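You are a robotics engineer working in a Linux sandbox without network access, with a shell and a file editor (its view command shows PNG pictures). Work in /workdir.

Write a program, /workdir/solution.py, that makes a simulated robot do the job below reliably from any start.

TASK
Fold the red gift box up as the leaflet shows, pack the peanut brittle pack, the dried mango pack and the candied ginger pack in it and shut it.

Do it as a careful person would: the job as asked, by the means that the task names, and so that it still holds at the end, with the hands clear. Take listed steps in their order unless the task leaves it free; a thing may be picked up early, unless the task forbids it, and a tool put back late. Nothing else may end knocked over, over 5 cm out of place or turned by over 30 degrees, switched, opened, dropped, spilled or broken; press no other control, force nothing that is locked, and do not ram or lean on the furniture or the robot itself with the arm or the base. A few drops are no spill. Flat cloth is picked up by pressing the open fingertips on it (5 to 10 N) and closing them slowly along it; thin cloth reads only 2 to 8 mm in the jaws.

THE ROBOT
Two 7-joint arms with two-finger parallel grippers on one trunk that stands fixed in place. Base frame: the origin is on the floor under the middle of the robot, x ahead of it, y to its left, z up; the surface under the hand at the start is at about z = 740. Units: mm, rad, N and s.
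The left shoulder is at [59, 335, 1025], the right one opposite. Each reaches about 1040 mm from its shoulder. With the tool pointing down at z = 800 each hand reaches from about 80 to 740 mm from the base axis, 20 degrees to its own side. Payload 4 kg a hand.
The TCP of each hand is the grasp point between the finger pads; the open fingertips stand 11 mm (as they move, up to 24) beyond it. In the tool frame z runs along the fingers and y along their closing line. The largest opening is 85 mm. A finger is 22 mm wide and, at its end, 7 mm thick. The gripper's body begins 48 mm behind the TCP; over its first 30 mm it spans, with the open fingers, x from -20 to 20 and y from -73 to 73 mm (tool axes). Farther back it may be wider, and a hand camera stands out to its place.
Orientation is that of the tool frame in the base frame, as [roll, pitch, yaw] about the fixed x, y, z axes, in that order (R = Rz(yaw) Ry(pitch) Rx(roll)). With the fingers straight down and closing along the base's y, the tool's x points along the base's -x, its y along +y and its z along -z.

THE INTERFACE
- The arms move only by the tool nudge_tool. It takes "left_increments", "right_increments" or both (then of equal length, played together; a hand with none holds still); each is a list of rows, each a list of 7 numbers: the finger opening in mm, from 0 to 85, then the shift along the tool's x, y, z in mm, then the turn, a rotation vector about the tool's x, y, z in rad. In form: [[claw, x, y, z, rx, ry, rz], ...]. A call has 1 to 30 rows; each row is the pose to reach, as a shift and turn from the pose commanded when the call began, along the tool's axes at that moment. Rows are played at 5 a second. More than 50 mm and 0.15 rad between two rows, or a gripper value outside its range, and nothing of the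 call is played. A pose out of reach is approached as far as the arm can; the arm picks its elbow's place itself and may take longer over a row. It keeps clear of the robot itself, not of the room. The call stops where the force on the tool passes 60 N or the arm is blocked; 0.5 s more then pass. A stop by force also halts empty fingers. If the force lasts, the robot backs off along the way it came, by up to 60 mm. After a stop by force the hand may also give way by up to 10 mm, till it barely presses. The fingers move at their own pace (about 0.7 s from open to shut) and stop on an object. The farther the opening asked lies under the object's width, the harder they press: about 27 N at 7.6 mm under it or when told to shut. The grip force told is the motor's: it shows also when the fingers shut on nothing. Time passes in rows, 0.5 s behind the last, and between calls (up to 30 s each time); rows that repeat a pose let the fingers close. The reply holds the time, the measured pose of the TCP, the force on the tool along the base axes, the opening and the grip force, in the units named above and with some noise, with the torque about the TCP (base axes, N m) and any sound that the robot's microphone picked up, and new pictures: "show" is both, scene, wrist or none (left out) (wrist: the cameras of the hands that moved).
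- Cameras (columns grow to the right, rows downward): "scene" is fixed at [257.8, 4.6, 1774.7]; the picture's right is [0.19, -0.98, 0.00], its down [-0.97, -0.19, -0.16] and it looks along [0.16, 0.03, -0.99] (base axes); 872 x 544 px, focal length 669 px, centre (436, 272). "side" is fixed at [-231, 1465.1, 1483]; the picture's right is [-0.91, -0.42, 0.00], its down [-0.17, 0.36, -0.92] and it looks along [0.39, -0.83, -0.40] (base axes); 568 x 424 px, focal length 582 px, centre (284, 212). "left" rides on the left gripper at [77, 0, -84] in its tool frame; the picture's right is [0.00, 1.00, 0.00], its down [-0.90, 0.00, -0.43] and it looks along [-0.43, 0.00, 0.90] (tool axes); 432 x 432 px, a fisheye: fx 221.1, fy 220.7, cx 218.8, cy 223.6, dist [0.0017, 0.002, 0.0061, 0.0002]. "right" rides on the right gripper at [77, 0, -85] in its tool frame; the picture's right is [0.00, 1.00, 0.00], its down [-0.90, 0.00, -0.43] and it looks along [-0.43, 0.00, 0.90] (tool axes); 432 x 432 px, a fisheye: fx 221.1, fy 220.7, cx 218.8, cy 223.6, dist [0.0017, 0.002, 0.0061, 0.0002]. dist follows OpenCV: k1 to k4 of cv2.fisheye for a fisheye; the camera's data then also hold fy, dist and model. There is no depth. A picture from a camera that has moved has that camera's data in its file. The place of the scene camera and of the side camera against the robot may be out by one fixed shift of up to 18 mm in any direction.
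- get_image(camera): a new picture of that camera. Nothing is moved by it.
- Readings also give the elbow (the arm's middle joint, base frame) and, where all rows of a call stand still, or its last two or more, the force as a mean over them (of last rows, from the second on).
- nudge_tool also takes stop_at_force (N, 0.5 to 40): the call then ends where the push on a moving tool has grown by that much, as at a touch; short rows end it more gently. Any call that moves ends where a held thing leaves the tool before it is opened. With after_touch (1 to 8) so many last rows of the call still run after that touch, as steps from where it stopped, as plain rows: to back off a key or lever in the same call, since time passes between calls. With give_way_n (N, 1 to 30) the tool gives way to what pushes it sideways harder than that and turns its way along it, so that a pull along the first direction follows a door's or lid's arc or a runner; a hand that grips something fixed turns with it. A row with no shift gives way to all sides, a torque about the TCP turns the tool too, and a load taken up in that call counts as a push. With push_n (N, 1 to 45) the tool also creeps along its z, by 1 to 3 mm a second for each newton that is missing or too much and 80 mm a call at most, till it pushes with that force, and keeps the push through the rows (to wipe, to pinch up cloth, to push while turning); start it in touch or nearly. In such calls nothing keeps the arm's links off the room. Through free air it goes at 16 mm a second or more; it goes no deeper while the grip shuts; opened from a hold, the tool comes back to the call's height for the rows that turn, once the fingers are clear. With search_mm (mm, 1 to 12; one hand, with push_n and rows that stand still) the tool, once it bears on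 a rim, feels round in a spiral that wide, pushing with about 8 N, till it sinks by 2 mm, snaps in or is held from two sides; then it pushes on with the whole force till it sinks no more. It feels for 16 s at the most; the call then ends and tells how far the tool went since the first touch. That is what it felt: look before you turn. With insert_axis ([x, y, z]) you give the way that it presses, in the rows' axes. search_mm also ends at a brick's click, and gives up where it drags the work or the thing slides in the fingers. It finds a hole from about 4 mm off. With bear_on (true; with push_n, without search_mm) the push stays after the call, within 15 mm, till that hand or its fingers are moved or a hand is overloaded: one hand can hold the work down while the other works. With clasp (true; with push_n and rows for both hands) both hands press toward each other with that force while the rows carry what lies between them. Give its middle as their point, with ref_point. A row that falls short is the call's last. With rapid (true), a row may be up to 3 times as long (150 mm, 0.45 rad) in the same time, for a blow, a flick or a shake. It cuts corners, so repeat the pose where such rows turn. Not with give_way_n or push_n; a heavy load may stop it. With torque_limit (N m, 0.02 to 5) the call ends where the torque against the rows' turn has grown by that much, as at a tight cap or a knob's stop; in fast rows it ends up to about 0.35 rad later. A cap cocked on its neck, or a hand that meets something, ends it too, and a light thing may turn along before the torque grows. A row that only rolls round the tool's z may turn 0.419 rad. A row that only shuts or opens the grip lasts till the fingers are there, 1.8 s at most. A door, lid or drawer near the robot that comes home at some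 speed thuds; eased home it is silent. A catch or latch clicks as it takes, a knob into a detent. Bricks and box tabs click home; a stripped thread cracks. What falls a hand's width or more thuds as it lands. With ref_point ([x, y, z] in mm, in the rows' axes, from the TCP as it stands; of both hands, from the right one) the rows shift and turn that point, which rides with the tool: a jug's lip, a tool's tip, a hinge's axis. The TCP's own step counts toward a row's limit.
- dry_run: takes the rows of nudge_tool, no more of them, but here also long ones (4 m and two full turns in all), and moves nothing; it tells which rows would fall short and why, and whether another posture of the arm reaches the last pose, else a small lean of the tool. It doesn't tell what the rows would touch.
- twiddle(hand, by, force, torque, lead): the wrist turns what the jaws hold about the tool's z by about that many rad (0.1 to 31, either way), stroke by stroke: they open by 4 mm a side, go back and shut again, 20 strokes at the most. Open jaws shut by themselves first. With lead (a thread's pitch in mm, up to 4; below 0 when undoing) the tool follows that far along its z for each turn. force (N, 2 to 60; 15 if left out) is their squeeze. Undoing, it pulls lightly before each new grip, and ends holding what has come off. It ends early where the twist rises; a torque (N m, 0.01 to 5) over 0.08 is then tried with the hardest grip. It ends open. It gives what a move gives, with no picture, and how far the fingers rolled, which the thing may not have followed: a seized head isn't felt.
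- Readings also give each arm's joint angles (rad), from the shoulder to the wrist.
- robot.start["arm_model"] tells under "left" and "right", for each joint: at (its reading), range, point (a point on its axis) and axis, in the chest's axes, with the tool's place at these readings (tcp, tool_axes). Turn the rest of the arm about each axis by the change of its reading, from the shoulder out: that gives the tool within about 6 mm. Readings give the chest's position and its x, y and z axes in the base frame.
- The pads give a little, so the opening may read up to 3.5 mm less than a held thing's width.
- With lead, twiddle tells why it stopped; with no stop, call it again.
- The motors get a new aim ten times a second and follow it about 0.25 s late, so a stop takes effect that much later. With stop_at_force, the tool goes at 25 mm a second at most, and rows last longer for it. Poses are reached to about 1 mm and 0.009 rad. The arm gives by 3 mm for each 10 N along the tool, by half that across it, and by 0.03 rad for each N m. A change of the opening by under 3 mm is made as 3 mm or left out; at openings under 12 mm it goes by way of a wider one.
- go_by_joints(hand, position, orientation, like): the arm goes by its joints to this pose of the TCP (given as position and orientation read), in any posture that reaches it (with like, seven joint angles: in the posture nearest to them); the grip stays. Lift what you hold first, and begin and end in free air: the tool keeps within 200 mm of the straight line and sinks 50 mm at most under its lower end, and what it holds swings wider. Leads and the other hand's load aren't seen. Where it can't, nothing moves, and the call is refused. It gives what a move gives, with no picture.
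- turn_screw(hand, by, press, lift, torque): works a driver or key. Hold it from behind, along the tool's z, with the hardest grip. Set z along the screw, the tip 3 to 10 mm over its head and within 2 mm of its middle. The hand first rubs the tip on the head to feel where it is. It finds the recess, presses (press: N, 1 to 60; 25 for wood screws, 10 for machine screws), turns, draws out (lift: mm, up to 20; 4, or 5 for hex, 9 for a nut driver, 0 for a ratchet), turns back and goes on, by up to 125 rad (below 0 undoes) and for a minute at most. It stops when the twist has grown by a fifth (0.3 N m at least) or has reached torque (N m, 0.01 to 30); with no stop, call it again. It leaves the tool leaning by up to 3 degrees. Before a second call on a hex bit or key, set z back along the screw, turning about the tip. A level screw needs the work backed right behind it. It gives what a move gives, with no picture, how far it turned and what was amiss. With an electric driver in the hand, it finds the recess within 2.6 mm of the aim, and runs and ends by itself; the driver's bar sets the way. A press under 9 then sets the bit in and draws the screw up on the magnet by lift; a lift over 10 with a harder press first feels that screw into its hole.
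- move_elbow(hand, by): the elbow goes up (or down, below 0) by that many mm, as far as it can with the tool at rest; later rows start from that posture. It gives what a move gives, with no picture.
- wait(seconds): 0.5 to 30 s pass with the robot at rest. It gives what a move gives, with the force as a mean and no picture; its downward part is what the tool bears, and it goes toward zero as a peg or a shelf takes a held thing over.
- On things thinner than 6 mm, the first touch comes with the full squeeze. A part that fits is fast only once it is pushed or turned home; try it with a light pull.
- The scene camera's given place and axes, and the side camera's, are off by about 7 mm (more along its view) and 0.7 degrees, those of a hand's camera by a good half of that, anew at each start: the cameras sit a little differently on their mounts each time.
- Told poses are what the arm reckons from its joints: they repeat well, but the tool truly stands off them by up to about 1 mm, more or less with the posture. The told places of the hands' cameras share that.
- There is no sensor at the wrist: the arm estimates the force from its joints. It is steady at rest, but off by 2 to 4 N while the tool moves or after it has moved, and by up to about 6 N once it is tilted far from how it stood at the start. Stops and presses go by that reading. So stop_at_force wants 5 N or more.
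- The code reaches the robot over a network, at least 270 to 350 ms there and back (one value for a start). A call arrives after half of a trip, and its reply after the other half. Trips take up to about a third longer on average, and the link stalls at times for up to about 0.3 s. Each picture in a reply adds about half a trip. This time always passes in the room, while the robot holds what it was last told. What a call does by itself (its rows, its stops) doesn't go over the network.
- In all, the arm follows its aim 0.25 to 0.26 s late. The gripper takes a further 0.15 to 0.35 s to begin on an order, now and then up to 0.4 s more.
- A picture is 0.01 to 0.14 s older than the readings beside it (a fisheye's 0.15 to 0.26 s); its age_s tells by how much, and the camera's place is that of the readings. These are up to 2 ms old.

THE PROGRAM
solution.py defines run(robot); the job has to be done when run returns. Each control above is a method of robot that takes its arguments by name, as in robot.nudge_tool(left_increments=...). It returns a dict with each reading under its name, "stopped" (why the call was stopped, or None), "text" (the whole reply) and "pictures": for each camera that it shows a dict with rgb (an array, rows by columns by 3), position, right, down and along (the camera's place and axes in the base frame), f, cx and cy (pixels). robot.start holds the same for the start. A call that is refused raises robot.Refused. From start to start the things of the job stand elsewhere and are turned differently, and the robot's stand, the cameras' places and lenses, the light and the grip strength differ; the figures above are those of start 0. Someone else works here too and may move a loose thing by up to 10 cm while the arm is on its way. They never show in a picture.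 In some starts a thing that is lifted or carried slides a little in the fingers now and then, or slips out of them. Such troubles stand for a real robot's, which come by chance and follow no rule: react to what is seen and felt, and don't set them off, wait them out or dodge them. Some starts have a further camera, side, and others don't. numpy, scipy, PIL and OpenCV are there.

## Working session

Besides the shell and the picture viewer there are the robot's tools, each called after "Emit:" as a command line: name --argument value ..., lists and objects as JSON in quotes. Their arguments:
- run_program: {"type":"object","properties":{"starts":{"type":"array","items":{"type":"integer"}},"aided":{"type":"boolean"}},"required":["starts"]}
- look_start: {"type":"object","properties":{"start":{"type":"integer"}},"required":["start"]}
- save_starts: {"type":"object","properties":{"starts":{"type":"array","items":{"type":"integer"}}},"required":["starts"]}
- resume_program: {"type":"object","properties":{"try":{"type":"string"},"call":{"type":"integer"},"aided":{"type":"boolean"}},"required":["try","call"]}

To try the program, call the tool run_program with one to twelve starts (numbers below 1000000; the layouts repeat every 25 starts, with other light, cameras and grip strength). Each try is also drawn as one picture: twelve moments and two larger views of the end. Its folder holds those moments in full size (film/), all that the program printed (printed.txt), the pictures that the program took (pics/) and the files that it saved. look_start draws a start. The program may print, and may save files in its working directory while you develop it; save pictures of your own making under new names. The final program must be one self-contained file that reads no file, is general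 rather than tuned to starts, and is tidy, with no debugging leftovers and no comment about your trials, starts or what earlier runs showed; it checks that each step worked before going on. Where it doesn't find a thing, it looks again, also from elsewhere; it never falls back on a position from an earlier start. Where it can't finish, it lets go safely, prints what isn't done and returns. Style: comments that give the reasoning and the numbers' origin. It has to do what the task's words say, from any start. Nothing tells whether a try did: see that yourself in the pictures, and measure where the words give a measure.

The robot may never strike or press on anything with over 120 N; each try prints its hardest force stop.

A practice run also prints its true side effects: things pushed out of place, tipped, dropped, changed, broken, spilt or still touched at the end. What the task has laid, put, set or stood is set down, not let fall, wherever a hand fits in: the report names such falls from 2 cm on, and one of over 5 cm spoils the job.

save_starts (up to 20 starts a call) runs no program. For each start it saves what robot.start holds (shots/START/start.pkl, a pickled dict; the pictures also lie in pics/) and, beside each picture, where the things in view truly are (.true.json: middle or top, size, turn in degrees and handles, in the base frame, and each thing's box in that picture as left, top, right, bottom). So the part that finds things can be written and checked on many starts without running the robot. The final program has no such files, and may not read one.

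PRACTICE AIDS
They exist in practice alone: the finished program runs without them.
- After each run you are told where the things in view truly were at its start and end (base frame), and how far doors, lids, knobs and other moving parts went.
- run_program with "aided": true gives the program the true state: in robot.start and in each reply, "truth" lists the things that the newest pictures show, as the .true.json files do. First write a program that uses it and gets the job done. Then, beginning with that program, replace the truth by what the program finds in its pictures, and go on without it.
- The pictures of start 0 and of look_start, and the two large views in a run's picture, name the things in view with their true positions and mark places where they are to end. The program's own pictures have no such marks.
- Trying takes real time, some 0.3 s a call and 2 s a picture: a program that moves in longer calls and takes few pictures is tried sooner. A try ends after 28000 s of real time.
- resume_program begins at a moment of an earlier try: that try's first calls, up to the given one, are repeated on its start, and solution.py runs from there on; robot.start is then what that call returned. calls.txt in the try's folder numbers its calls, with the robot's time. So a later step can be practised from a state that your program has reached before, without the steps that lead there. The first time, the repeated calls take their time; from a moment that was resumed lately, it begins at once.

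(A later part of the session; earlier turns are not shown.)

```bash
cd /workdir; cat src/c_vision.py src/d_packs.py src/e_arms.py
```

```text
# ---------------------------------------------------------------------------- seeing
class View:
    """A hand camera's picture, sorted into red card and green table."""

    def __init__(self, picture, mount):
        self.picture, self.mount = picture, mount      # mount: the camera's error, shared by its views
        self.rgb = picture['rgb'].astype(np.float32)
        r, g, b = np.moveaxis(cv2.GaussianBlur(self.rgb, (0, 0), 0.7) + 8, 2, 0)
        # Colour ratios stay the same in shade. The limits on blue shut out pink, orange and blue things.
        warm, blue, lit = np.log(r / g), np.log(b / g), r + g + b > 90
        self.red = lit & (warm > 0.45) & (blue > -0.42) & (blue < 0.13)
        self.green = lit & (warm < -0.08) & (blue < -0.02)
        if self.green.any():      # under a colour cast grey things pass too, but most of it is table
            self.green &= np.hypot(warm - np.median(warm[self.green]), blue - np.median(blue[self.green])) < 0.11
        self.edge = self.rays(self.edge_pixels(r - g))
        self.inside, self.outside = (self.rays(self.samples(mask)) for mask in (self.red, self.green))

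    def edge_pixels(self, signal):
        """Where card meets table: halfway between the two colours as they are close by."""
        middle, both = 0, True
        for mask in (self.red, self.green):
            core = cv2.erode(mask.astype(np.float32), np.ones((3, 3)))
            weight = cv2.blur(core, (9, 9))
            middle = middle + cv2.blur(signal * core, (9, 9)) / np.maximum(weight, 1e-3) / 2
            both = both & (weight > 0.1)
        level = np.where(both, signal - middle, np.nan)
        found = []
        for step, a, b in (((1, 0), level[:, :-1], level[:, 1:]), ((0, 1), level[:-1], level[1:])):
            v, u = np.nonzero(a * b < 0)
            found.append(np.c_[u, v] + np.outer(a[v, u] / (a[v, u] - b[v, u]), step))
        found = np.concatenate(found)
        return found[::len(found) // 400 + 1]

    @staticmethod
    def samples(mask, step=12):
        v, u = np.nonzero(cv2.erode(mask.astype(np.uint8), np.ones((7, 7)))[::step, ::step])
        return np.c_[u, v] * float(step)

    def distort(self, angle):
        return angle * np.polyval([*self.picture['dist'][::-1], 1], angle ** 2)

    def rays(self, pixels):
        p = self.picture
        xy = (pixels - [p['cx'], p['cy']]) / [p['f'], p['fy']]
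        radius, table = np.linalg.norm(xy, axis=1) + 1e-9, np.linspace(0, 1.6, 400)
        angle = np.interp(radius, self.distort(table), table)
        return np.c_[xy * (np.sin(angle) / radius)[:, None], np.cos(angle)]

    def to_camera(self, points):
        p = self.picture
        told = (points - p['position']) @ np.array([p['right'], p['down'], p['along']]).T
        return (told - self.mount[:3]) @ turn(self.mount[3:], 1)

    def pixels(self, points):
        p, c = self.picture, self.to_camera(points)
        radius = np.hypot(c[..., 0], c[..., 1]) + 1e-9
        scale = self.distort(np.arctan2(radius, c[..., 2])) / radius
        return c[..., :2] * scale[..., None] * [p['f'], p['fy']] + [p['cx'], p['cy']]

    def sample(self, image, points):
        """What image (as large as the picture) holds at a grid of points in the room."""
        return cv2.remap(image.astype(np.float32), self.pixels(points).astype(np.float32), None, cv2.INTER_LINEAR)

    def off_outline(self, faces, rays):
        """How many pixels each ray passes outside (+) or inside (-) the outline of these faces."""
        corners = self.to_camera(faces)
        normals = np.cross(corners, np.roll(corners, -1, axis=1))
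        normals /= np.linalg.norm(normals, axis=2, keepdims=True) + 1e-9
        normals *= -np.sign((normals[:, :1] * corners.mean(1, keepdims=True)).sum(2, keepdims=True))
        return (normals @ rays.T).max(1).min(0) * self.picture['f']

    def misfit(self, faces):
        """Edges must lie on the outline, red inside it and green outside."""
        off = self.off_outline(faces, np.concatenate([self.edge, self.inside, self.outside]))
        edge, red, green = np.split(off, np.cumsum([len(self.edge), len(self.inside)]))
        return np.r_[edge, np.maximum(red, 0), np.minimum(green, 0)]


class Box:
    """Where the box stands and how far each crease is bent."""

    def __init__(self, x, y, yaw, mirror=1, angles=None):
        # The blank is symmetric, so one with its lid to the left is taken as the mirror image.
        self.pose, self.mirror = np.array([x, y, yaw], float), mirror
        self.angles = dict(angles or dict.fromkeys(CREASES, 0.0))

    def copy(self):
        return Box(*self.pose, self.mirror, self.angles)

    @property
    def axes(self):
        return turn(UP, self.pose[2]) * [1, self.mirror, 1]

    def to_room(self, points):
        return np.asarray(points, float) @ self.axes.T + [*self.pose[:2], TABLE]

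    def from_room(self, points):
        return (np.asarray(points, float) - [*self.pose[:2], TABLE]) @ self.axes

    def misfit(self, views):
        faces = self.to_room(folded(self.angles))
        return np.concatenate([view.misfit(faces) for view in views])

    def cost(self, views):
        """Mean misfit, of which a wholly wrong sample gives 1."""
        return np.minimum(self.misfit(views) ** 2 / 9, 1).mean()

    def fitted(self, views, creases=(), mounts=(), scales=(8, 2, 0.7)):
        """A copy moved to match the views. The named creases and the given camera mounts are fitted too."""
        box = self.copy()
        first = np.concatenate([self.pose, [self.angles[c] for c in creases], np.zeros(6 * len(mounts))])
        # How far each value may be off beforehand; it only matters for what the views leave open.
        spread = np.concatenate([[5, 5, 3], [8] * len(creases), [1.5, 1.5, 1.5, 0.15, 0.15, 0.15] * len(mounts)])

        def residuals(change, scale):
            values = first + change * spread
            box.pose = values[:3]
            box.angles.update(zip(creases, values[3:]))
            for mount, error in zip(mounts, values[3 + len(creases):].reshape(-1, 6)):
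                mount[:] = error
            off = box.misfit(views)
            # Cauchy weights: stray red (the leaflet's drawings) and stray edges count for little.
            return np.r_[np.sign(off) * scale * np.sqrt(np.log1p((off / scale) ** 2)), change - 1]

        first, change = first - spread, np.ones(len(first))      # counting from 1 gives the solver a scale
        for scale in scales:
            change = least_squares(residuals, change, args=(scale,), method='lm', ftol=1e-3, diff_step=1e-3).x
        residuals(change, 1)
        return box


def on_plane(view, rays, height):
    """Where rays meet a level plane; those that point upward are left out."""
    origin = view.to_camera(np.zeros(3))
    axes = view.to_camera(np.eye(3)) - origin
    eye, directions = -axes @ origin, rays @ axes.T
    directions = directions[directions[:, 2] < -0.2]
    return eye + directions * ((height - eye[2]) / directions[:, 2:])


def search_box(views, guesses):
    """The best fit to be had from these guesses, each laid over the red that the views show."""
    seen = np.concatenate([on_plane(view, view.edge, TABLE) for view in views])
    if len(seen) < 50:
        return None
    tries = []
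    for guess in guesses:
        box = guess.copy()
        box.pose[:2] += seen[:, :2].mean(0) - box.to_room(folded(box.angles)).mean((0, 1))[:2]
        tries.append(box.fitted(views, scales=(20, 5)))
    return min(tries, key=lambda box: box.cost(views)).fitted(views)


def grid(xs, ys, z):
    return np.stack([*np.meshgrid(xs, ys, indexing='ij'), np.full((len(xs), len(ys)), z)], -1)


class TableMap:
    """How far each spot of the table is from its edges and from the things that stand on it."""
    CELL, XS, YS = 3, np.arange(100, 900, 3), np.arange(-700, 900, 3)

    def __init__(self, views, blank):
        cells = grid(self.XS, self.YS, TABLE)
        green = np.any([view.sample(view.green, cells) > 0.5 for view in views], axis=0).astype(np.uint8)
        under = np.zeros_like(green)
        for face in blank.to_room(folded(blank.angles)):
            cv2.fillConvexPoly(under, self.index(face)[:, ::-1].copy(), 1)
        under = cv2.dilate(under, np.ones((5, 5)))
        _, parts = cv2.connectedComponents(cv2.morphologyEx(green | under, cv2.MORPH_OPEN, np.ones((5, 5))))
        free = parts == parts[tuple(self.index(blank.pose))]
        # The blank may overhang the near edge, so that edge is continued straight from where it shows.
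        first = free.argmax(0)
        shows = free.any(0) & (under[first, np.arange(len(first))] == 0)
        line = least_squares(lambda p: np.polyval(p, self.YS[shows]) - self.XS[first[shows]],
                             [0, np.median(self.XS[first[shows]])], loss='cauchy', f_scale=3).x
        self.yaw = -np.degrees(np.arctan(line[0]))
        free &= cells[..., 0] > np.polyval(line, cells[..., 1]) - self.CELL / 2
        free = cv2.morphologyEx(free.astype(np.uint8), cv2.MORPH_CLOSE, np.ones((3, 3)))
        inward, outward = (cv2.distanceTransform(m, cv2.DIST_L2, 5) for m in (free, 1 - free))
        self.room = (inward - outward) * self.CELL

    def index(self, points):
        cell = np.round((points[..., :2] - [self.XS[0], self.YS[0]]) / self.CELL).astype(np.int32)
        return np.clip(cell, 0, [len(self.XS) - 1, len(self.YS) - 1]).astype(np.int32)

    def clearance(self, points):
        cell = self.index(points)
        return self.room[cell[..., 0], cell[..., 1]]


def within(values, half):
    """1 inside +-half and 0 outside, with an edge about as soft as the pictures' edges."""
    return np.clip((half - np.abs(values)) / 2.5 + 0.5, 0, 1)


class Pack:
    """A pack, known by its white label. top: the middle of its top face; axes: length, width, up."""
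    LENGTH, WIDTH, HEIGHT = 105, 42, 20
    FACE = grid(np.arange(-58, 58.1, 2), np.arange(-26, 26.1, 1), 0)

    def __init__(self, top, yaw, tilt=(0, 0)):
        self.top, self.yaw, self.tilt = np.array(top, float), yaw, np.array(tilt, float)
        self.score = self.paleness = 0

    @property
    def axes(self):
        return turn(UP, self.yaw) @ turn([*self.tilt, 0], 1)

    @classmethod
    def parts(cls, points, eye=np.array([0, 0, 1e6])):
        """Which points of the top's plane show wrapper (sides too), label (55 long) and its two red stripes."""
        wrapper = 0
        for depth in np.linspace(0, cls.HEIGHT, 5):
            hit = points + (points - eye) * depth / eye[2]
            wrapper = np.maximum(wrapper, within(hit[..., 0], cls.LENGTH / 2) * within(hit[..., 1], cls.WIDTH / 2))
        label = within(points[..., 0], 27.5) * within(points[..., 1], cls.WIDTH / 2)
        return wrapper, label, label * within(np.abs(points[..., 1]) - 17.3, 1.6)

    def explain(self, view):
        """The colours of ground, wrapper, label and stripes that match the view best, and what they leave over."""
        axes = self.axes
        seen = view.sample(view.rgb, self.FACE @ axes.T + self.top).reshape(-1, 3)
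        parts = [part.ravel() for part in self.parts(self.FACE, (view.picture['position'] - self.top) @ axes)]
        parts = np.array([np.ones(len(seen)), *parts]).T
        steps = np.linalg.lstsq(parts, seen, rcond=None)[0]
        grain = 6 * np.sqrt(seen.size)                # so that a plain area counts as unexplained
        left_over = np.r_[(seen - parts @ steps).ravel(), grain]
        return steps.cumsum(0), left_over / np.hypot(np.linalg.norm(seen - seen.mean(0)), grain)

    def misfit(self, views):
        return np.concatenate([self.explain(view)[1] for view in views])

    def fitted(self, views):
        """A copy that matches the views best. Its score is the correlation, or 0 if the colours are wrong."""
        def moved(change):
            change = change - 10                      # counting from 10 gives the solver a scale
            return Pack(self.top + change[:3], self.yaw + change[3], self.tilt + change[4:])

        def residuals(change):
            # Most packs lie flat, so a tilt has to be borne out by the pictures.
            return np.r_[moved(change).misfit(views), 0.015 * moved(change).tilt]

        pack = moved(least_squares(residuals, np.full(6, 10.0), diff_step=0.04, ftol=1e-3, max_nfev=25).x)
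        ground, wrapper, label, stripes = np.log(np.maximum(pack.explain(views[-1])[0], 0) + 8)
        neutral, bright = np.ptp(label) < 0.45, label[2] > ground[2] + 0.15
        yellow = wrapper[0] - wrapper[2] > label[0] - label[2] and wrapper[0] > label[0] - 0.35
        striped = stripes[0] - stripes[1] > label[0] - label[1] + 0.04
        if neutral and bright and yellow and striped:
            pack.score = np.sqrt(max(1 - (pack.misfit(views) ** 2).sum() / len(views), 0))
        pack.paleness = wrapper[1] - label[1]
        return pack


def find_packs(views):
    """All packs that the last view shows; the other views serve to tell how high they lie."""
    view, cell = views[-1], 2.0
    below = on_plane(view, np.array([[0, -0.2, 0.98]]), TABLE)[0]
    span = min(1.3 * (view.picture['position'][2] - TABLE), 360)
    cells = grid(*(np.arange(c - span, c + span, cell) for c in below[:2]), TABLE + 26)
    plan = view.sample(view.rgb[..., 2], cells)       # the labels stand out most in blue
    patch = grid(*[np.arange(-56, 57, cell)] * 2, 0)
    yaws, scores = np.arange(-90, 90, 7.5), []
    for yaw in yaws:
        points = patch @ turn(UP, yaw)
        mask = ((np.abs(points[..., 0]) < 50) & (np.abs(points[..., 1]) < 28)).astype(np.float32)
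        wanted = np.tensordot([0.45, 0.55, -0.45], Pack.parts(points), 1).astype(np.float32)
        wanted = mask * (wanted - wanted[mask > 0].mean())
        mean, square, product = (cv2.filter2D(image, -1, kernel / mask.sum()) for image, kernel in
                                 ((plan, mask), (plan ** 2, mask), (plan, wanted / wanted[mask > 0].std())))
        scores.append(product / np.sqrt(np.maximum(square - mean ** 2, 0) + 100))     # 100: ignore plain areas
    best, which, packs = np.max(scores, axis=0), np.argmax(scores, axis=0), []
    for _ in range(8):
        at = np.unravel_index(best.argmax(), best.shape)
        if best[at] < 0.45:
            break
        best[np.linalg.norm(cells - cells[at], axis=2) < 30] = 0
        # Along the line of sight the pack may lie on the table, on the board or on another pack.
        sight, yaw = cells[at] - view.picture['position'], yaws[which[at]]
        guesses = [Pack(cells[at] + sight * rise / sight[2] + turn(UP, yaw) @ [shift, 0, 0], yaw)
                   for rise in range(-6, 37, 6) for shift in (-20, 0, 20)]
        pack = min(guesses, key=lambda guess: (guess.misfit(views) ** 2).sum()).fitted(views)
        if pack.score > 0.6 and 10 < pack.top[2] - TABLE < 90:
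            packs.append(pack)
    kept = []
    for pack in sorted(packs, key=lambda pack: -pack.score):
        if not any((np.abs((pack.top - other.top) @ other.axes) < [70, 32, 13]).all() for other in kept):
            kept.append(pack)                         # two packs cannot take up the same room
    return kept


def find_board(*views):
    """The middle of the packs as they lie together on their board, or None. Look-alikes stand alone."""
    packs = find_packs(views)
    groups = [[other for other in packs if np.linalg.norm(other.top - pack.top) < 175
               and abs(wrap(other.yaw - pack.yaw, 180)) < 25] for pack in packs]
    group = max(groups, key=lambda group: sum(pack.score for pack in group), default=[])
    return np.mean([pack.top for pack in group], axis=0) if len(group) > 1 else None


# ---------------------------------------------------------------------------- moving
# A pose is [x, y, z, heading, lean x, lean y, opening]: the fingers point down with the camera
# toward the heading, then the back of the hand is leant over by the lean.
TIP = 6.5                         # half the thickness of the shut fingers at their ends
STIFFNESS = 1.6                   # N/mm with which the arm holds the fingertips sideways
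SHOULDERS = {'left': np.array([59, 335, 1025]), 'right': np.array([59, -335, 1025])}


def attitude(heading, lean):
    c, s = cos(heading), sin(heading)
    return turn([-lean[1], lean[0], 0], 1) @ np.array([[c, s, 0], [s, -c, 0], [0, 0, -1]])


def tip_pose(tip, heading=0, lean=(0, 0), opening=0, aside=0):
    """The pose that has the fingertips' middle, or a point aside of it on the closing line, at tip."""
    beyond = np.interp(opening, [0, 20, 45, 65, 85], [24, 23.5, 21, 17, 11])
    return np.r_[tip - attitude(heading, lean) @ [0, aside, beyond], heading, lean, opening]


def raised(pose, by):
    return pose + [0, 0, by, 0, 0, 0, 0]


def spare_reach(hand, wrists):
    """How far the wrist's centre is inside the shell, 243 to 730 from the shoulder, that it can reach."""
    distance = np.linalg.norm(wrists - SHOULDERS[hand], axis=-1)
    return np.minimum(distance - 243, 730 - distance)


class Arms:
    """Plays ways of poses on both arms and keeps what the robot last reported."""

    def __init__(self, robot):
        self.robot, self.reply, self.clicks = robot, robot.start, 0
        self.mounts = {hand: np.zeros(6) for hand in HANDS}
        self.aim = {hand: np.zeros(7) for hand in HANDS}
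        self.aim = {hand: self.measured(hand) for hand in HANDS}

    def measured(self, hand):
        axes = Rotation.from_euler('xyz', self.reply[hand + '_orientation']).as_matrix()
        back, heading = -axes[:, 2], self.aim[hand][3]
        lean = back[:2] / (np.hypot(*back[:2]) + 1e-9) * np.degrees(np.arccos(min(back[2], 1)))
        camera = turn([-lean[1], lean[0], 0], -1) @ axes[:, 0]
        heading += wrap(np.degrees(np.arctan2(camera[1], camera[0])) - heading)
        return np.r_[self.reply[hand + '_position'], heading, lean, np.clip(self.reply[hand + '_opening'], 0, 85)]

    def force(self, hand):
        return np.array(self.reply[hand + '_contact_force'], float)

    def view(self, hand):
        return View(self.robot.get_image(camera=hand)['pictures'][hand], self.mounts[hand])

    def wait(self, seconds):
        self.reply = self.robot.wait(seconds=seconds)

    def unwind(self, hand, position):
        """Goes to heading 0 by the joints, elbow up: from there the wrist can roll 140 either way."""
        pose = np.r_[position, 0, 0, 0, self.aim[hand][6]]
        self.reply = self.robot.go_by_joints(
            hand=hand, position=pose[:3].tolist(), like=[0, 0.4, 0, 1.5, 0, 1.3, 0],
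            orientation=Rotation.from_matrix(attitude(0, (0, 0))).as_euler('xyz').tolist())
        self.aim[hand] = pose

    def path(self, hand, way, step):
        """The way cut into rows of at most step mm and 8 degrees."""
        path = [self.aim[hand]]
        for goal in way:
            change = goal - path[-1]
            count = max(np.linalg.norm(change[:3]) / step, (abs(change[3]) + np.hypot(*change[4:6])) / 8, 1)
            path += [np.r_[pose[:6], goal[6]] for pose in np.linspace(path[-1], goal, int(count + 1.999))[1:]]
        return path[1:]

    def rows(self, hand, path):
        aim = self.aim[hand]
        back = attitude(aim[3], aim[4:6]).T
        return [np.r_[pose[6], back @ (pose[:3] - aim[:3]),
                      Rotation.from_matrix(back @ attitude(pose[3], pose[4:6])).as_rotvec()].tolist() for pose in path]

    def go(self, ways, step=45, carrying=False, **options):
        """Moves the hands along their ways together. A stop raises Upset."""
        while any(ways.values()):
            paths = {hand: self.path(hand, way, step) for hand, way in ways.items() if way}
            # At 8 degrees a row, 20 rows stay under the half turn that a rotation vector can tell.
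            turning = any(abs(pose[3] - self.aim[hand][3]) > 160 for hand in paths for pose in paths[hand][:30])
            count = min(max(map(len, paths.values())), 20 if turning else 30)
            played = {hand: (path + path[-1:] * count)[:count] for hand, path in paths.items()}
            self.reply = self.robot.nudge_tool(
                **{hand + '_increments': self.rows(hand, path) for hand, path in played.items()}, **options)
            self.clicks += self.reply['text'].count('click')
            stopped = self.reply['stopped']
            for hand, path in played.items():
                self.aim[hand] = path[-1].copy()
                if stopped or hand + ' hand out of reach' in self.reply['text']:
                    self.aim[hand][:6] = self.measured(hand)[:6]
            if stopped:
                # Card that slides off a pad is reported like a lost load; then the way just goes on.
                slid = re.search(r'row (\d+).*held thing left', stopped)
                if carrying or not slid:
                    raise Upset(stopped)
                count = int(slid.group(1))
            ways = {hand: path[count:] for hand, path in paths.items()}

    def move(self, hand, way, **options):
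        self.go({hand: way}, **options)

    def settle(self):
        """In free air a hand must be where it is aimed; if it is not, the aim has been lost track of."""
        for hand in HANDS:
            if np.abs(self.measured(hand) - self.aim[hand])[:6].max() > 2.5:
                self.aim[hand][:6] = self.measured(hand)[:6]

    def lift_off(self, height, hands=HANDS):
        """Takes the load off the hands where they stand, then raises them straight up."""
        ways = {}
        for hand in hands:
            pose = np.r_[self.measured(hand)[:6], self.aim[hand][6]]
            if pose[2] < height:
                ways[hand] = [raised(pose, 6), raised(pose, height - pose[2])]
        self.go(ways)
```

```bash
cd /workdir; cat src/f_job.py src/g_fold.py
```

```text
# ---------------------------------------------------------------------------- the job
def along(angle):
    return np.array([cos(angle), sin(angle)])


def on_inner_wall(wall, curl, radius, off=0):
    """(y, z) at radius from the inner wall's crease and off its mid-plane, outward.
    wall: the front wall's angle; curl: that of its two top creases together."""
    return ([74.1, SKIN] + 48.1 * along(wall) + 7 * along(wall + curl / 2)
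            + radius * along(wall + curl) + off * along(wall + curl - 90))


def on_lid(wall, lid, radius, off=0):
    """(y, z) at radius from the lid's crease and off its mid-plane, outward. wall: the back wall's angle."""
    return [-74.1, SKIN] + (48.1 * along(wall) + radius * along(wall + lid) + off * along(wall + lid - 90)) * [-1, 1]


class Workplace:
    """Knows where the box is, and has the moves that several steps share."""
    # Spots in the box frame that must be free table: on the near side and at both ends a finger
    # slides in under the card's edge, on the far side the knuckles must stay off the leaflet.
    FREE = np.array([(-162, -25, 0), (-149, -192, 0), (0, 205, 0), (0, 270, 0), (90, 185, 0), (-90, 185, 0), (0, -335, 0),
                     (75, -310, 0), (-75, -310, 0), (190, 25, 0), (174, -192, 0), (172, 85, 0), (172, -85, 0)])
    UNDER = grid(np.arange(-100, 101, 50), np.arange(-290, 171, 46), 0).reshape(-1, 3)
    # The wrists' outermost places in the box frame, of the front hand and of the back hand.
    WRISTS = (np.array([(103, 147, 335), (-103, 147, 335), (35, 408, 260), (50, -34, 300), (-50, -34, 300)]),
              np.array([(-103, -147, 335), (-108, -90, 330), (155, -192, 330), (-155, -192, 330), (0, -335, 330),
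                        (0, -150, 520), (0, -545, 200)]))

    def __init__(self, robot):
        self.arms = Arms(robot)
        self.box = self.table = self.board = self.front = self.back = None

    def at(self, tip, heading=0, lean=(0, 0), opening=0, toward=(0, 0), thick=0):
        """A pose from box-frame terms. With toward, it is the pad of the jaw on that side, or the point
        thick behind it, that comes to tip."""
        flat = self.box.axes[:2, :2]
        heading, lean = self.box.pose[2] + self.box.mirror * heading, flat @ lean
        side = np.sign(attitude(heading, lean)[:2, 1] @ flat @ toward)
        return tip_pose(self.box.to_room(tip), heading, lean, opening, side * (opening / 2 + thick))

    def lag(self, hand):
        """How far the hand is held back from its aim, in the box frame."""
        return (self.arms.measured(hand) - self.arms.aim[hand])[:3] @ self.box.axes

    def survey(self):
        """Finds the blank, the table's free room and the packs, and calibrates the hand cameras on the blank."""
        arms = self.arms
        arms.lift_off(1070)                           # over the leaflet's top
        for hand, y in zip(HANDS, (300, -180)):
            arms.unwind(hand, (440, y, 1060))
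        for x, y in ((440, 60), (440, 60), (360, 160), (520, -60)):
            arms.go({hand: [np.array([x, y + dy, 1060, 0, 0, 0, 85.0])] for hand, dy in zip(HANDS, (240, -240))})
            views = [arms.view(hand) for hand in HANDS]
            box = search_box(views, [Box(0, 0, yaw, mirror) for mirror in (1, -1) for yaw in (-60, -20, 20, 60)])
            if box is None or box.cost(views) > 0.45:
                continue
            # Seen from three headings, a camera's own error cannot pass for a shift of the blank.
            middle = box.to_room((0, -60, 0))
            for z, heading in ((930, 90), (860, 0), (900, -90)):
                arms.go({hand: [np.array([middle[0] - 20, middle[1] + dy, z, heading, 0, 0, 85])]
                         for hand, dy in zip(HANDS, (190, -190))})
                views += [arms.view(hand) for hand in HANDS]
            box = box.fitted(views, mounts=list(arms.mounts.values()))
            if max(box.cost([view]) for view in views) < 0.2:     # else it was moved between the views
                box.pose[2] = wrap(box.pose[2])
                if abs(box.pose[2]) > 90:
                    box = Box(*box.pose[:2], wrap(box.pose[2], 180), -box.mirror)
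                self.box, self.table = box, TableMap(views, box)
                self.front, self.back = HANDS[::box.mirror]
                self.board = find_board(views[3], views[1])
                return
            for mount in arms.mounts.values():
                mount[:] = 0
        raise Failed('the flat box was not found')

    def look(self, *outcomes, views=None):
        """Fits the box to new pictures from both hands and returns how far it has moved.
        outcomes: crease angles that the last action may have left, the likeliest first."""
        views = views or [self.arms.view(hand) for hand in HANDS]
        guesses = [Box(*self.box.pose, self.box.mirror, {**self.box.angles, **outcome}) for outcome in (*outcomes, {})]
        creases = [name for name in CREASES if any(name in outcome for outcome in outcomes)]
        fits = [guess.fitted(views, creases) for guess in guesses]
        if min(fit.cost(views) for fit in fits) > 0.25:
            for guess in guesses:                     # it is not where it was
                turned = [Box(*guess.pose + [0, 0, by], guess.mirror, guess.angles) for by in (0, -30, 30)]
                found = search_box(views, turned)
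                fits += [found.fitted(views, creases)] if found else []
        # A fold that is hidden in the outline fits either way; then the likelier outcome stands.
        costs = [fit.cost(views) + 0.002 * k for k, fit in enumerate(fits)]
        if min(costs) > 0.4:
            raise Upset('the box is not to be made out')
        before, self.box = self.box, fits[np.argmin(costs)]
        return np.abs(self.box.to_room(self.FREE) - before.to_room(self.FREE)).max()

    def check_unmoved(self):
        """A last look before the hands come down; small shifts are simply followed."""
        if self.look() > 15:
            raise Upset('the box was moved')

    def stand_back(self, height=190, spread=140):
        """Both hands go up and to where their cameras see all of the box."""
        self.arms.lift_off(TABLE + height - 40)
        self.arms.go({hand: [self.at((-60, y, height))] * 2 for hand, y in ((self.front, spread), (self.back, -spread - 30))})
        self.arms.settle()

    def slack(self, places, yaw):
        """By how many mm the box, set at each of these places, would have the room that the work needs."""
        axes, middles = Box(0, 0, yaw, self.box.mirror).axes, np.c_[places, [TABLE] * len(places)][:, None]
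        room = [self.table.clearance(middles + np.r_[self.FREE, self.UNDER] @ axes.T),
                spare_reach(self.front, middles + self.WRISTS[0] @ axes.T),
                spare_reach(self.back, middles + self.WRISTS[1] @ axes.T),
                spare_reach('right', middles + [(60, -110, 315)])]          # setting the packs down
        room += [np.max(self.reach_for_side(sx, middles, axes), axis=0) for sx in ENDS]
        return np.concatenate(room, axis=1).min(1)

    def reach_for_side(self, sx, middles, axes):
        """Either hand can fold a side: the spare reach of the front hand and of the back hand."""
        return [spare_reach(hand, middles + axes @ (sx * 176, y, 330)) for hand, y in ((self.front, 25), (self.back, -25))]

    def make_room(self, tolerance=10):
        """Slides the card to the nearest place where it can be worked on, if it is not in one."""
        shifts = grid(np.arange(-200, 201, 4), np.arange(-250, 251, 10), 0).reshape(-1, 3)[:, :2]
        for _ in range(3):
            options = []
            for yaw in self.table.yaw + np.arange(-15, 16, 3):
                slack = self.slack(self.box.pose[:2] + shifts, yaw)
                merit = np.minimum(slack, 14) - 0.02 * (np.hypot(*shifts.T) + 4 * abs(yaw - self.box.pose[2]))
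                options.append((merit.max(), slack[merit.argmax()], *shifts[merit.argmax()], yaw - self.box.pose[2]))
            _, best, *change = max(options)
            if self.slack(self.box.pose[None, :2], self.box.pose[2])[0] >= min(best, 6) - tolerance:
                return
            self.slide(np.array(change))

    def slide(self, change):
        """Drags the card with two fingers that press about 8 N each."""
        def fingers(*heights):
            return {hand: [self.at((0, y, z)) for z in heights] for hand, y in ((self.front, 20), (self.back, -215))}

        self.arms.go(fingers(110, 70))
        self.check_unmoved()
        self.arms.go(fingers(10, -1, -1))
        # The arms give by some 5 mm before the card follows.
        start, change = self.box.pose, change * (1 + 5 / max(np.hypot(*change[:2]), 10))
        ways = {hand: [] for hand in HANDS}
        for part in np.linspace(0.1, 1, 10):
            self.box.pose = start + change * part
            for hand, way in fingers(-1).items():
                ways[hand] += way
        self.arms.go(ways, step=25)
        self.stand_back()
        self.look()

    def hold(self, hand, spot, other_way, push=(0, 0), height=3, depth=25):
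        """Pins the card down at spot with about 35 N while the other hand goes its way to the work.
        push: the force that the work will put on the card."""
        arms, other, side = self.arms, HANDS[hand == 'left'], 1 if hand == self.front else -1

        def above(z, back=0):                         # leant by 28 degrees, out of the other hand's way
            return self.at((spot[0], spot[1] + side * back, z + 3), 0, (0, side * 28))

        arms.go({hand: [above(120, 20), above(height + 70)], other: other_way})
        self.check_unmoved()
        arms.move(hand, [above(height + 7)])
        free, pose = arms.force(hand), above(height - depth, 0.25 * depth)
        arms.move(hand, [pose] * 2)
        # Pressing down bends the arm sideways too. Take that force off and lean against half the push.
        pose[:2] += ((arms.force(hand) - free)[:2] - self.box.axes[:2, :2] @ push / 2) / STIFFNESS
        arms.move(hand, [pose] * 2)
        self.look()

    def step(self, name, act, done, *outcomes, height=190):
        """Acts and looks until done() holds. act gets the number of earlier attempts."""
        for attempt in range(5):
            try:
                act(attempt)
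            except Upset as upset:
                print(f'{name}: {upset}')
            try:
                self.stand_back(height)
                self.look(*outcomes)
                if done():
                    return
            except Upset as upset:
                print(f'{name}: {upset}')
        raise Failed(name)


class Folding(Workplace):
    """The folds. A crease keeps about 0.6 of the angle that it was bent to beyond 12 degrees, and
    0.66 if it is held there for some seconds, so every fold is bent well past its angle."""

    def lift_edge(self, hand, pad, length, attempt, to=55):
        """Breaks a crease. The card lies too flat to get under, so a pad is pressed against its cut edge
        and takes it up by friction. pad(u, z): the pose that has the pad u out from the crease."""
        arms, out = self.arms, (pad(1, 0) - pad(0, 0))[:3] @ self.box.axes
        preload = 8 + attempt                         # mm by which the edge is to hold the arm back
        u = length - preload - 1
        arms.move(hand, [pad(length + 8, 6), *[pad(length + 8, -0.5)] * 2, pad(length - 3, -1.5),
                         *[pad(u, -2)] * 2], step=12)
        for _ in range(2):
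            if self.lag(hand) @ out < preload - 1:
                u -= min(preload + 1 - self.lag(hand) @ out, 5)
                arms.move(hand, [pad(u, -2)] * 2)
        radius = length - self.lag(hand) @ out
        crease = u - radius                           # where the crease is by feel
        arms.move(hand, [pad(crease + radius * cos(a), radius * sin(a) - 2) for a in np.linspace(0, to, 12)[1:]])
        lifted = self.lag(hand) @ (out * cos(to) + UP * sin(to)) > 2.5      # the edge still bears on the pad
        arms.move(hand, [pad(crease + (length + 4) * cos(to * 0.7), length * sin(to * 0.75)),
                         pad(crease + length + 8, length * sin(to * 0.5)), pad(crease + length + 8, 4)], step=14)
        if not lifted:
            raise Upset('the edge slid off the pad')

    def pad(self, hinge, out, heading):
        """Poses for lift_edge. The hand leans outward so that its other jaw stays off the card."""
        return lambda u, z: self.at((*(hinge + out * u), z + 1), heading, out * 8, 36, out)

    def fold_panel(self, name, hand, hinge, heading, spot, length, top, attempt, dwell=5, lean=0):
        """Bends a flat panel up and over to the angle top while the other hand holds the card at spot."""
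        arms, hinge, out = self.arms, np.array(hinge, float), np.array(PANELS[name][2], float)
        pad = self.pad(hinge, out, heading)
        self.hold(HANDS[hand == 'left'], spot, [pad(length + 8, 120), pad(length + 8, 90)], -9 * out)
        arms.move(hand, [pad(length + 8, 15)])
        if self.box.angles[name] < 15:
            self.lift_edge(hand, pad, length, attempt)

        def finger(u, z):                             # the back of the shut fingers, facing the crease
            return self.at((*(hinge + out * u), z), heading, out * lean, 0, -out, TIP)

        def face(angle):
            return finger(*(along(angle) * (length - 9) + SKIN * along(angle - 90) + [0, SKIN]))

        def edge(angle, down=0):
            return finger(*(along(angle) * length + SKIN * along(angle - 90) + [down / 5 - 5, SKIN - down]))

        if name.endswith('side'):
            # From 127 degrees on, the ears meet the flat walls and have to be bent back: that takes
            # 15 N, for which the fingertips move out to the edge.
            over = [face(100), face(110), face(120), (face(130) + edge(130)) / 2, edge(138), edge(149)]
            last = [edge(top), edge(top, 8), edge(top, 8)]
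        else:
            over = [face(angle) for angle in np.linspace(100, top, 7)]
            last = over[-1:]
        low = 3 + 13 * sin(lean)
        under = [finger(length + 10, 32)] * 4 + [finger(length + 8, low), finger(length - 2, low)]
        up = [finger(*(along(a) * (length - 9 + max(3.5 - a / 10, 0)))) for a in (15, 25, 35, 45, 55, 65, 77, 90)]
        arms.move(hand, under + up + over + last, step=14)
        arms.wait(dwell)
        # Let go slowly: a crease that snaps back overshoots and sticks some degrees lower.
        arms.move(hand, over[::-1] + [face(angle) for angle in np.linspace(96, 70, 9)]
                  + [finger(26, length - 9), finger(28, 75)], step=14)

    def fold_sides(self):
        for sx, end in ENDS.items():
            name = end + ' side'

            def act(attempt):
                self.make_room(4 if sx == 1 else 10)
                front, back = self.reach_for_side(sx, self.box.to_room((0, 0, 0)), self.box.axes)
                hand, sy = (self.front, 1) if front > back else (self.back, -1)
                self.fold_panel(name, hand, (sx * 91.5, sy * 25), sy * 90, (-sx * 20, -sy * 30), 48.2, 160, attempt)

            # Bending the side so far leaves its ears splayed outward.
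            ears = {f'{end} {wall} ear': -40 for wall in ('front', 'back')}
            self.step('folding the ' + name, act, lambda: self.box.angles[name] > 72,
                      {name: 83, **ears}, {name: 30})

    def fold_ears(self):
        """A finger sweeps each ear round its upright crease, to 150 degrees and slowly back."""
        for sy, wall, hand, holder, spot in ((-1, 'back', self.back, self.front, (20, 30)),
                                             (1, 'front', self.front, self.back, (0, -48))):
            names = {sx: f'{ENDS[sx]} {wall} ear' for sx in (sy, -sy)}

            def finger(sx, angle, z=12):
                # 44 out from the crease, and off the card by what the 22 x 18 fingertips measure that way
                off = SKIN + 9 * abs(cos(angle)) + 11 * abs(sin(angle))
                x, y = [92.5, 70.8] + 44 * along(angle + 90) + off * along(angle)
                return self.at((sx * x, sy * y, z), 90 * sy, (-6 * sx, 12 * sy))

            def act(_):
                self.make_room()
                todo = [sx for sx in names if self.box.angles[names[sx]] < 50]
                self.hold(holder, spot, [finger(todo[0], -62, 120), finger(todo[0], -62, 90)], (0, -4 * sy))
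                for sx in todo:
                    self.arms.move(hand, [finger(sx, -62, 90), finger(sx, -62)])
                    self.arms.move(hand, [finger(sx, a) for a in (*np.linspace(-62, 150, 16), 150)], step=25)
                    self.arms.wait(1)
                    self.arms.move(hand, [finger(sx, a) for a in np.linspace(150, 35, 8)] + [finger(sx, 35, 87)], step=30)

            self.step(f'folding the {wall} ears in', act, lambda: all(self.box.angles[n] >= 50 for n in names.values()),
                      {**dict.fromkeys(names.values(), 82), 'far side': 88, 'near side': 88},
                      *[{name: 82} for name in names.values()])

    def raise_front_wall(self, attempt):
        """Pushed, the strip would only bend at its weakest crease. So its edge is lifted, pinched and pulled
        up taut, which breaks the front wall's crease and leaves the strip standing at about 40 degrees."""
        arms, hand, pad = self.arms, self.front, self.pad(np.array([0, 125.5]), np.array([0, 1]), 0)
        self.make_room()
        self.hold(self.back, (0, -48), [pad(58, 120), pad(58, 90)], (0, -8))
        if self.box.angles['wall top'] + self.box.angles['inner wall'] < 13:
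            arms.move(hand, [pad(58, 20)])
            self.lift_edge(hand, pad, 50, attempt, to=65)

        def jaws(wall, curl, opening=0, radius=28, back=(0, 0)):
            return self.at((0, *(on_inner_wall(wall, curl, radius) + back)), 0, (0, 90 - wall - curl), opening)

        arms.move(hand, [jaws(0, 40, 36, back=(30, 35))])
        arms.move(hand, [jaws(0, 40, 36, back=(28, 0)), jaws(0, 40, 36), *[jaws(0, 40)] * 5], step=12)
        self.peek('pinched', hand)  # DEV
        if arms.reply[hand + '_opening'] < 1.5:
            raise Upset('the inner wall is not in the fingers')
        arms.move(hand, [jaws(wall, 40 - wall / 4, radius=30) for wall in np.linspace(0, 80, 14)])
        self.peek('pulled', hand)  # DEV
        arms.wait(3)
        arms.move(hand, [jaws(wall, 20) for wall in np.linspace(76, 40, 7)]
                  + [jaws(40, 20, opening) for opening in (10, 10, 30, 30)] + [jaws(40, 20, 30, 75)], step=20)

    def roll_inner_wall(self):
        """Brings the front wall upright and the inner wall down, till both stand between the jaws."""
        angles = self.box.angles

        def inner_jaw(wall, curl):
            lean, point = np.clip(180 - wall - curl, 0, 55), on_inner_wall(wall, curl, 38, SKIN)
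            if wall + curl < 125:                     # still pushing with the jaw's back
                point += 7 * along(-lean)
            return self.at((35, *point), 0, (0, lean), 50 if wall + curl <= 180 else 77 - point[0], (0, -1))

        def outer_jaw(y, z, lean, opening):
            return self.at((35, y, z), 0, (0, lean), opening, (0, 1))

        if angles['wall top'] + angles['inner wall'] < 70:
            # The inner jaw pushes the strip up, then draws the inner wall over and down.
            way = [inner_jaw(40, 22) + np.r_[self.box.axes @ back, 0, 0, 0, 0] for back in ((0, 25, 25), (0, 12, -5))]
            way += [inner_jaw(45 + 10 * k, 25 + 3 * k) for k in range(5)]
            way += [inner_jaw(89, curl) for curl in (44, 52, 60, 70, 80, 90, 100, 110, 120, 120, 128, 128, 136, 136, 144, 144)]
        elif angles['front wall'] < 80:
            # It has been down and has sprung open: the outer jaw pushes the wall up, the inner one swings down.
            way = [outer_jaw(*pose) for pose in ((135, 70, 50, 55), (122, 22, 50, 55), (77, 27, 50, 55), (77, 27, 30, 52),
                                                 (77, 26, 21, 48), (77, 25, 12, 44), (77, 24, 6, 38), (77, 23, 0, 33))]
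        else:
            way = [outer_jaw(80, 80, 0, 40), outer_jaw(80, 23, 0, 40)]
        self.arms.move(self.front, way[:1])
        self.arms.move(self.front, way[1:] + [outer_jaw(76.5, 20, 0, opening) for opening in (27, 22, 17, 13) for _ in range(3)],
                       step=14)

    def click_tabs(self):
        """Pinched shut, the inner wall stands over its slots but too high. The other hand presses on the
        wall top with some 35 N, and as the pinch eases the wall slips down and its two tabs click home."""
        arms = self.arms

        def pinch(*openings, z=20):
            arms.move(self.front, [self.at((35, 70.6, z), opening=opening) for opening in openings for _ in range(4)])

        def presser(y, z):
            return self.at((-62, y, z), -90, (-8, -30))

        pinch(0)
        self.peek('tight %.1f' % arms.reply[self.front + '_opening'], self.front)  # DEV
        arms.lift_off(TABLE + 80, [self.back])
        arms.move(self.back, [presser(-10, 100), presser(76, 80), presser(76, 64)])
        for attempt in range(3):
            if arms.clicks >= 2:
                break
            if attempt:                               # the tabs may stand on the base: draw them up, then in
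                arms.move(self.back, [presser(76, 64)], step=10)
                pinch(0)
                pinch(0, z=23)
                pinch(0)
            arms.move(self.back, [presser(76, 34 - 3 * attempt)] * 2, step=5)
            self.peek('pressed %.1f' % arms.reply[self.front + '_opening'], self.back)  # DEV
            pinch(12, 12, 15)
            self.peek('eased %.1f' % arms.reply[self.front + '_opening'], self.back)  # DEV
        arms.move(self.back, [presser(76, 64), presser(70, 85), presser(-30, 120)])
        # Wide open, or a wall that is not locked would wedge itself between the jaws and be carried along.
        arms.move(self.front, [self.at((35, y, z), 0, (0, 0), opening, (0, 1)) for y, z, opening in
                               ((80, 20, 24), (84, 20, 40), (90, 22, 65), (100, 24, 85), (104, 50, 85), (108, 90, 85))], step=8)

    def fold_front_wall(self):
        self.step('raising the front wall', self.raise_front_wall, lambda: self.box.angles['front wall'] > 25,
                  {'front wall': 40, 'wall top': 8, 'inner wall': 15}, {'front wall': 1, 'wall top': 5, 'inner wall': 18})
        self.arms.clicks, rounds = 0, []

        def act(_):
            self.make_room()
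            self.hold(self.back, (0, -48), [self.at((35, 180, 140), 0, (0, 30), 50)], (0, -8))
            self.roll_inner_wall()
            self.click_tabs()
            rounds.append(self.arms.clicks)

        def locked():
            """It stands by itself and has clicked; a wall that stays silent is pressed home three times over."""
            angles = self.box.angles
            stands = angles['front wall'] > 80 and angles['wall top'] + angles['inner wall'] > 140
            return stands and (self.arms.clicks >= 2 or len(rounds) >= 3)

        square = {'front wall': 90, 'wall top': 83, 'inner wall': 97,
                  **{f'{end} {part}': 90 for end in ENDS.values() for part in ('side', 'front ear')}}
        self.step('locking the front wall', act, locked, square, {'front wall': 50, 'wall top': 50, 'inner wall': 55})
        self.box.angles.update(square)

    def fold_flap_and_wings(self):
        """The flap is left short of square: its spring against the inner wall is what keeps the lid shut.
        The wings are left just past square, to pass inside the sides."""
        for name, hinge, heading, spot, length, top, dwell, lean, least, wanted in (
                ('flap', (0, -260.1), 0, (0, -148), 39, 146, 5, 15, 62, 76),
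                ('near wing', (-87, -192), -90, (50, -190), 40, 170, 2, 0, 90, 95),
                ('far wing', (87, -192), -90, (-50, -190), 40, 170, 2, 0, 90, 95)):
            def act(attempt):
                self.make_room()
                again = self.box.angles[name] > least - 15
                self.fold_panel(name, self.back, hinge, heading, spot, length, top + 5 * again, attempt,
                                dwell + 3 * again, lean)

            self.step('folding the ' + name, act, lambda: self.box.angles[name] > least, {name: wanted}, {name: 30})
```

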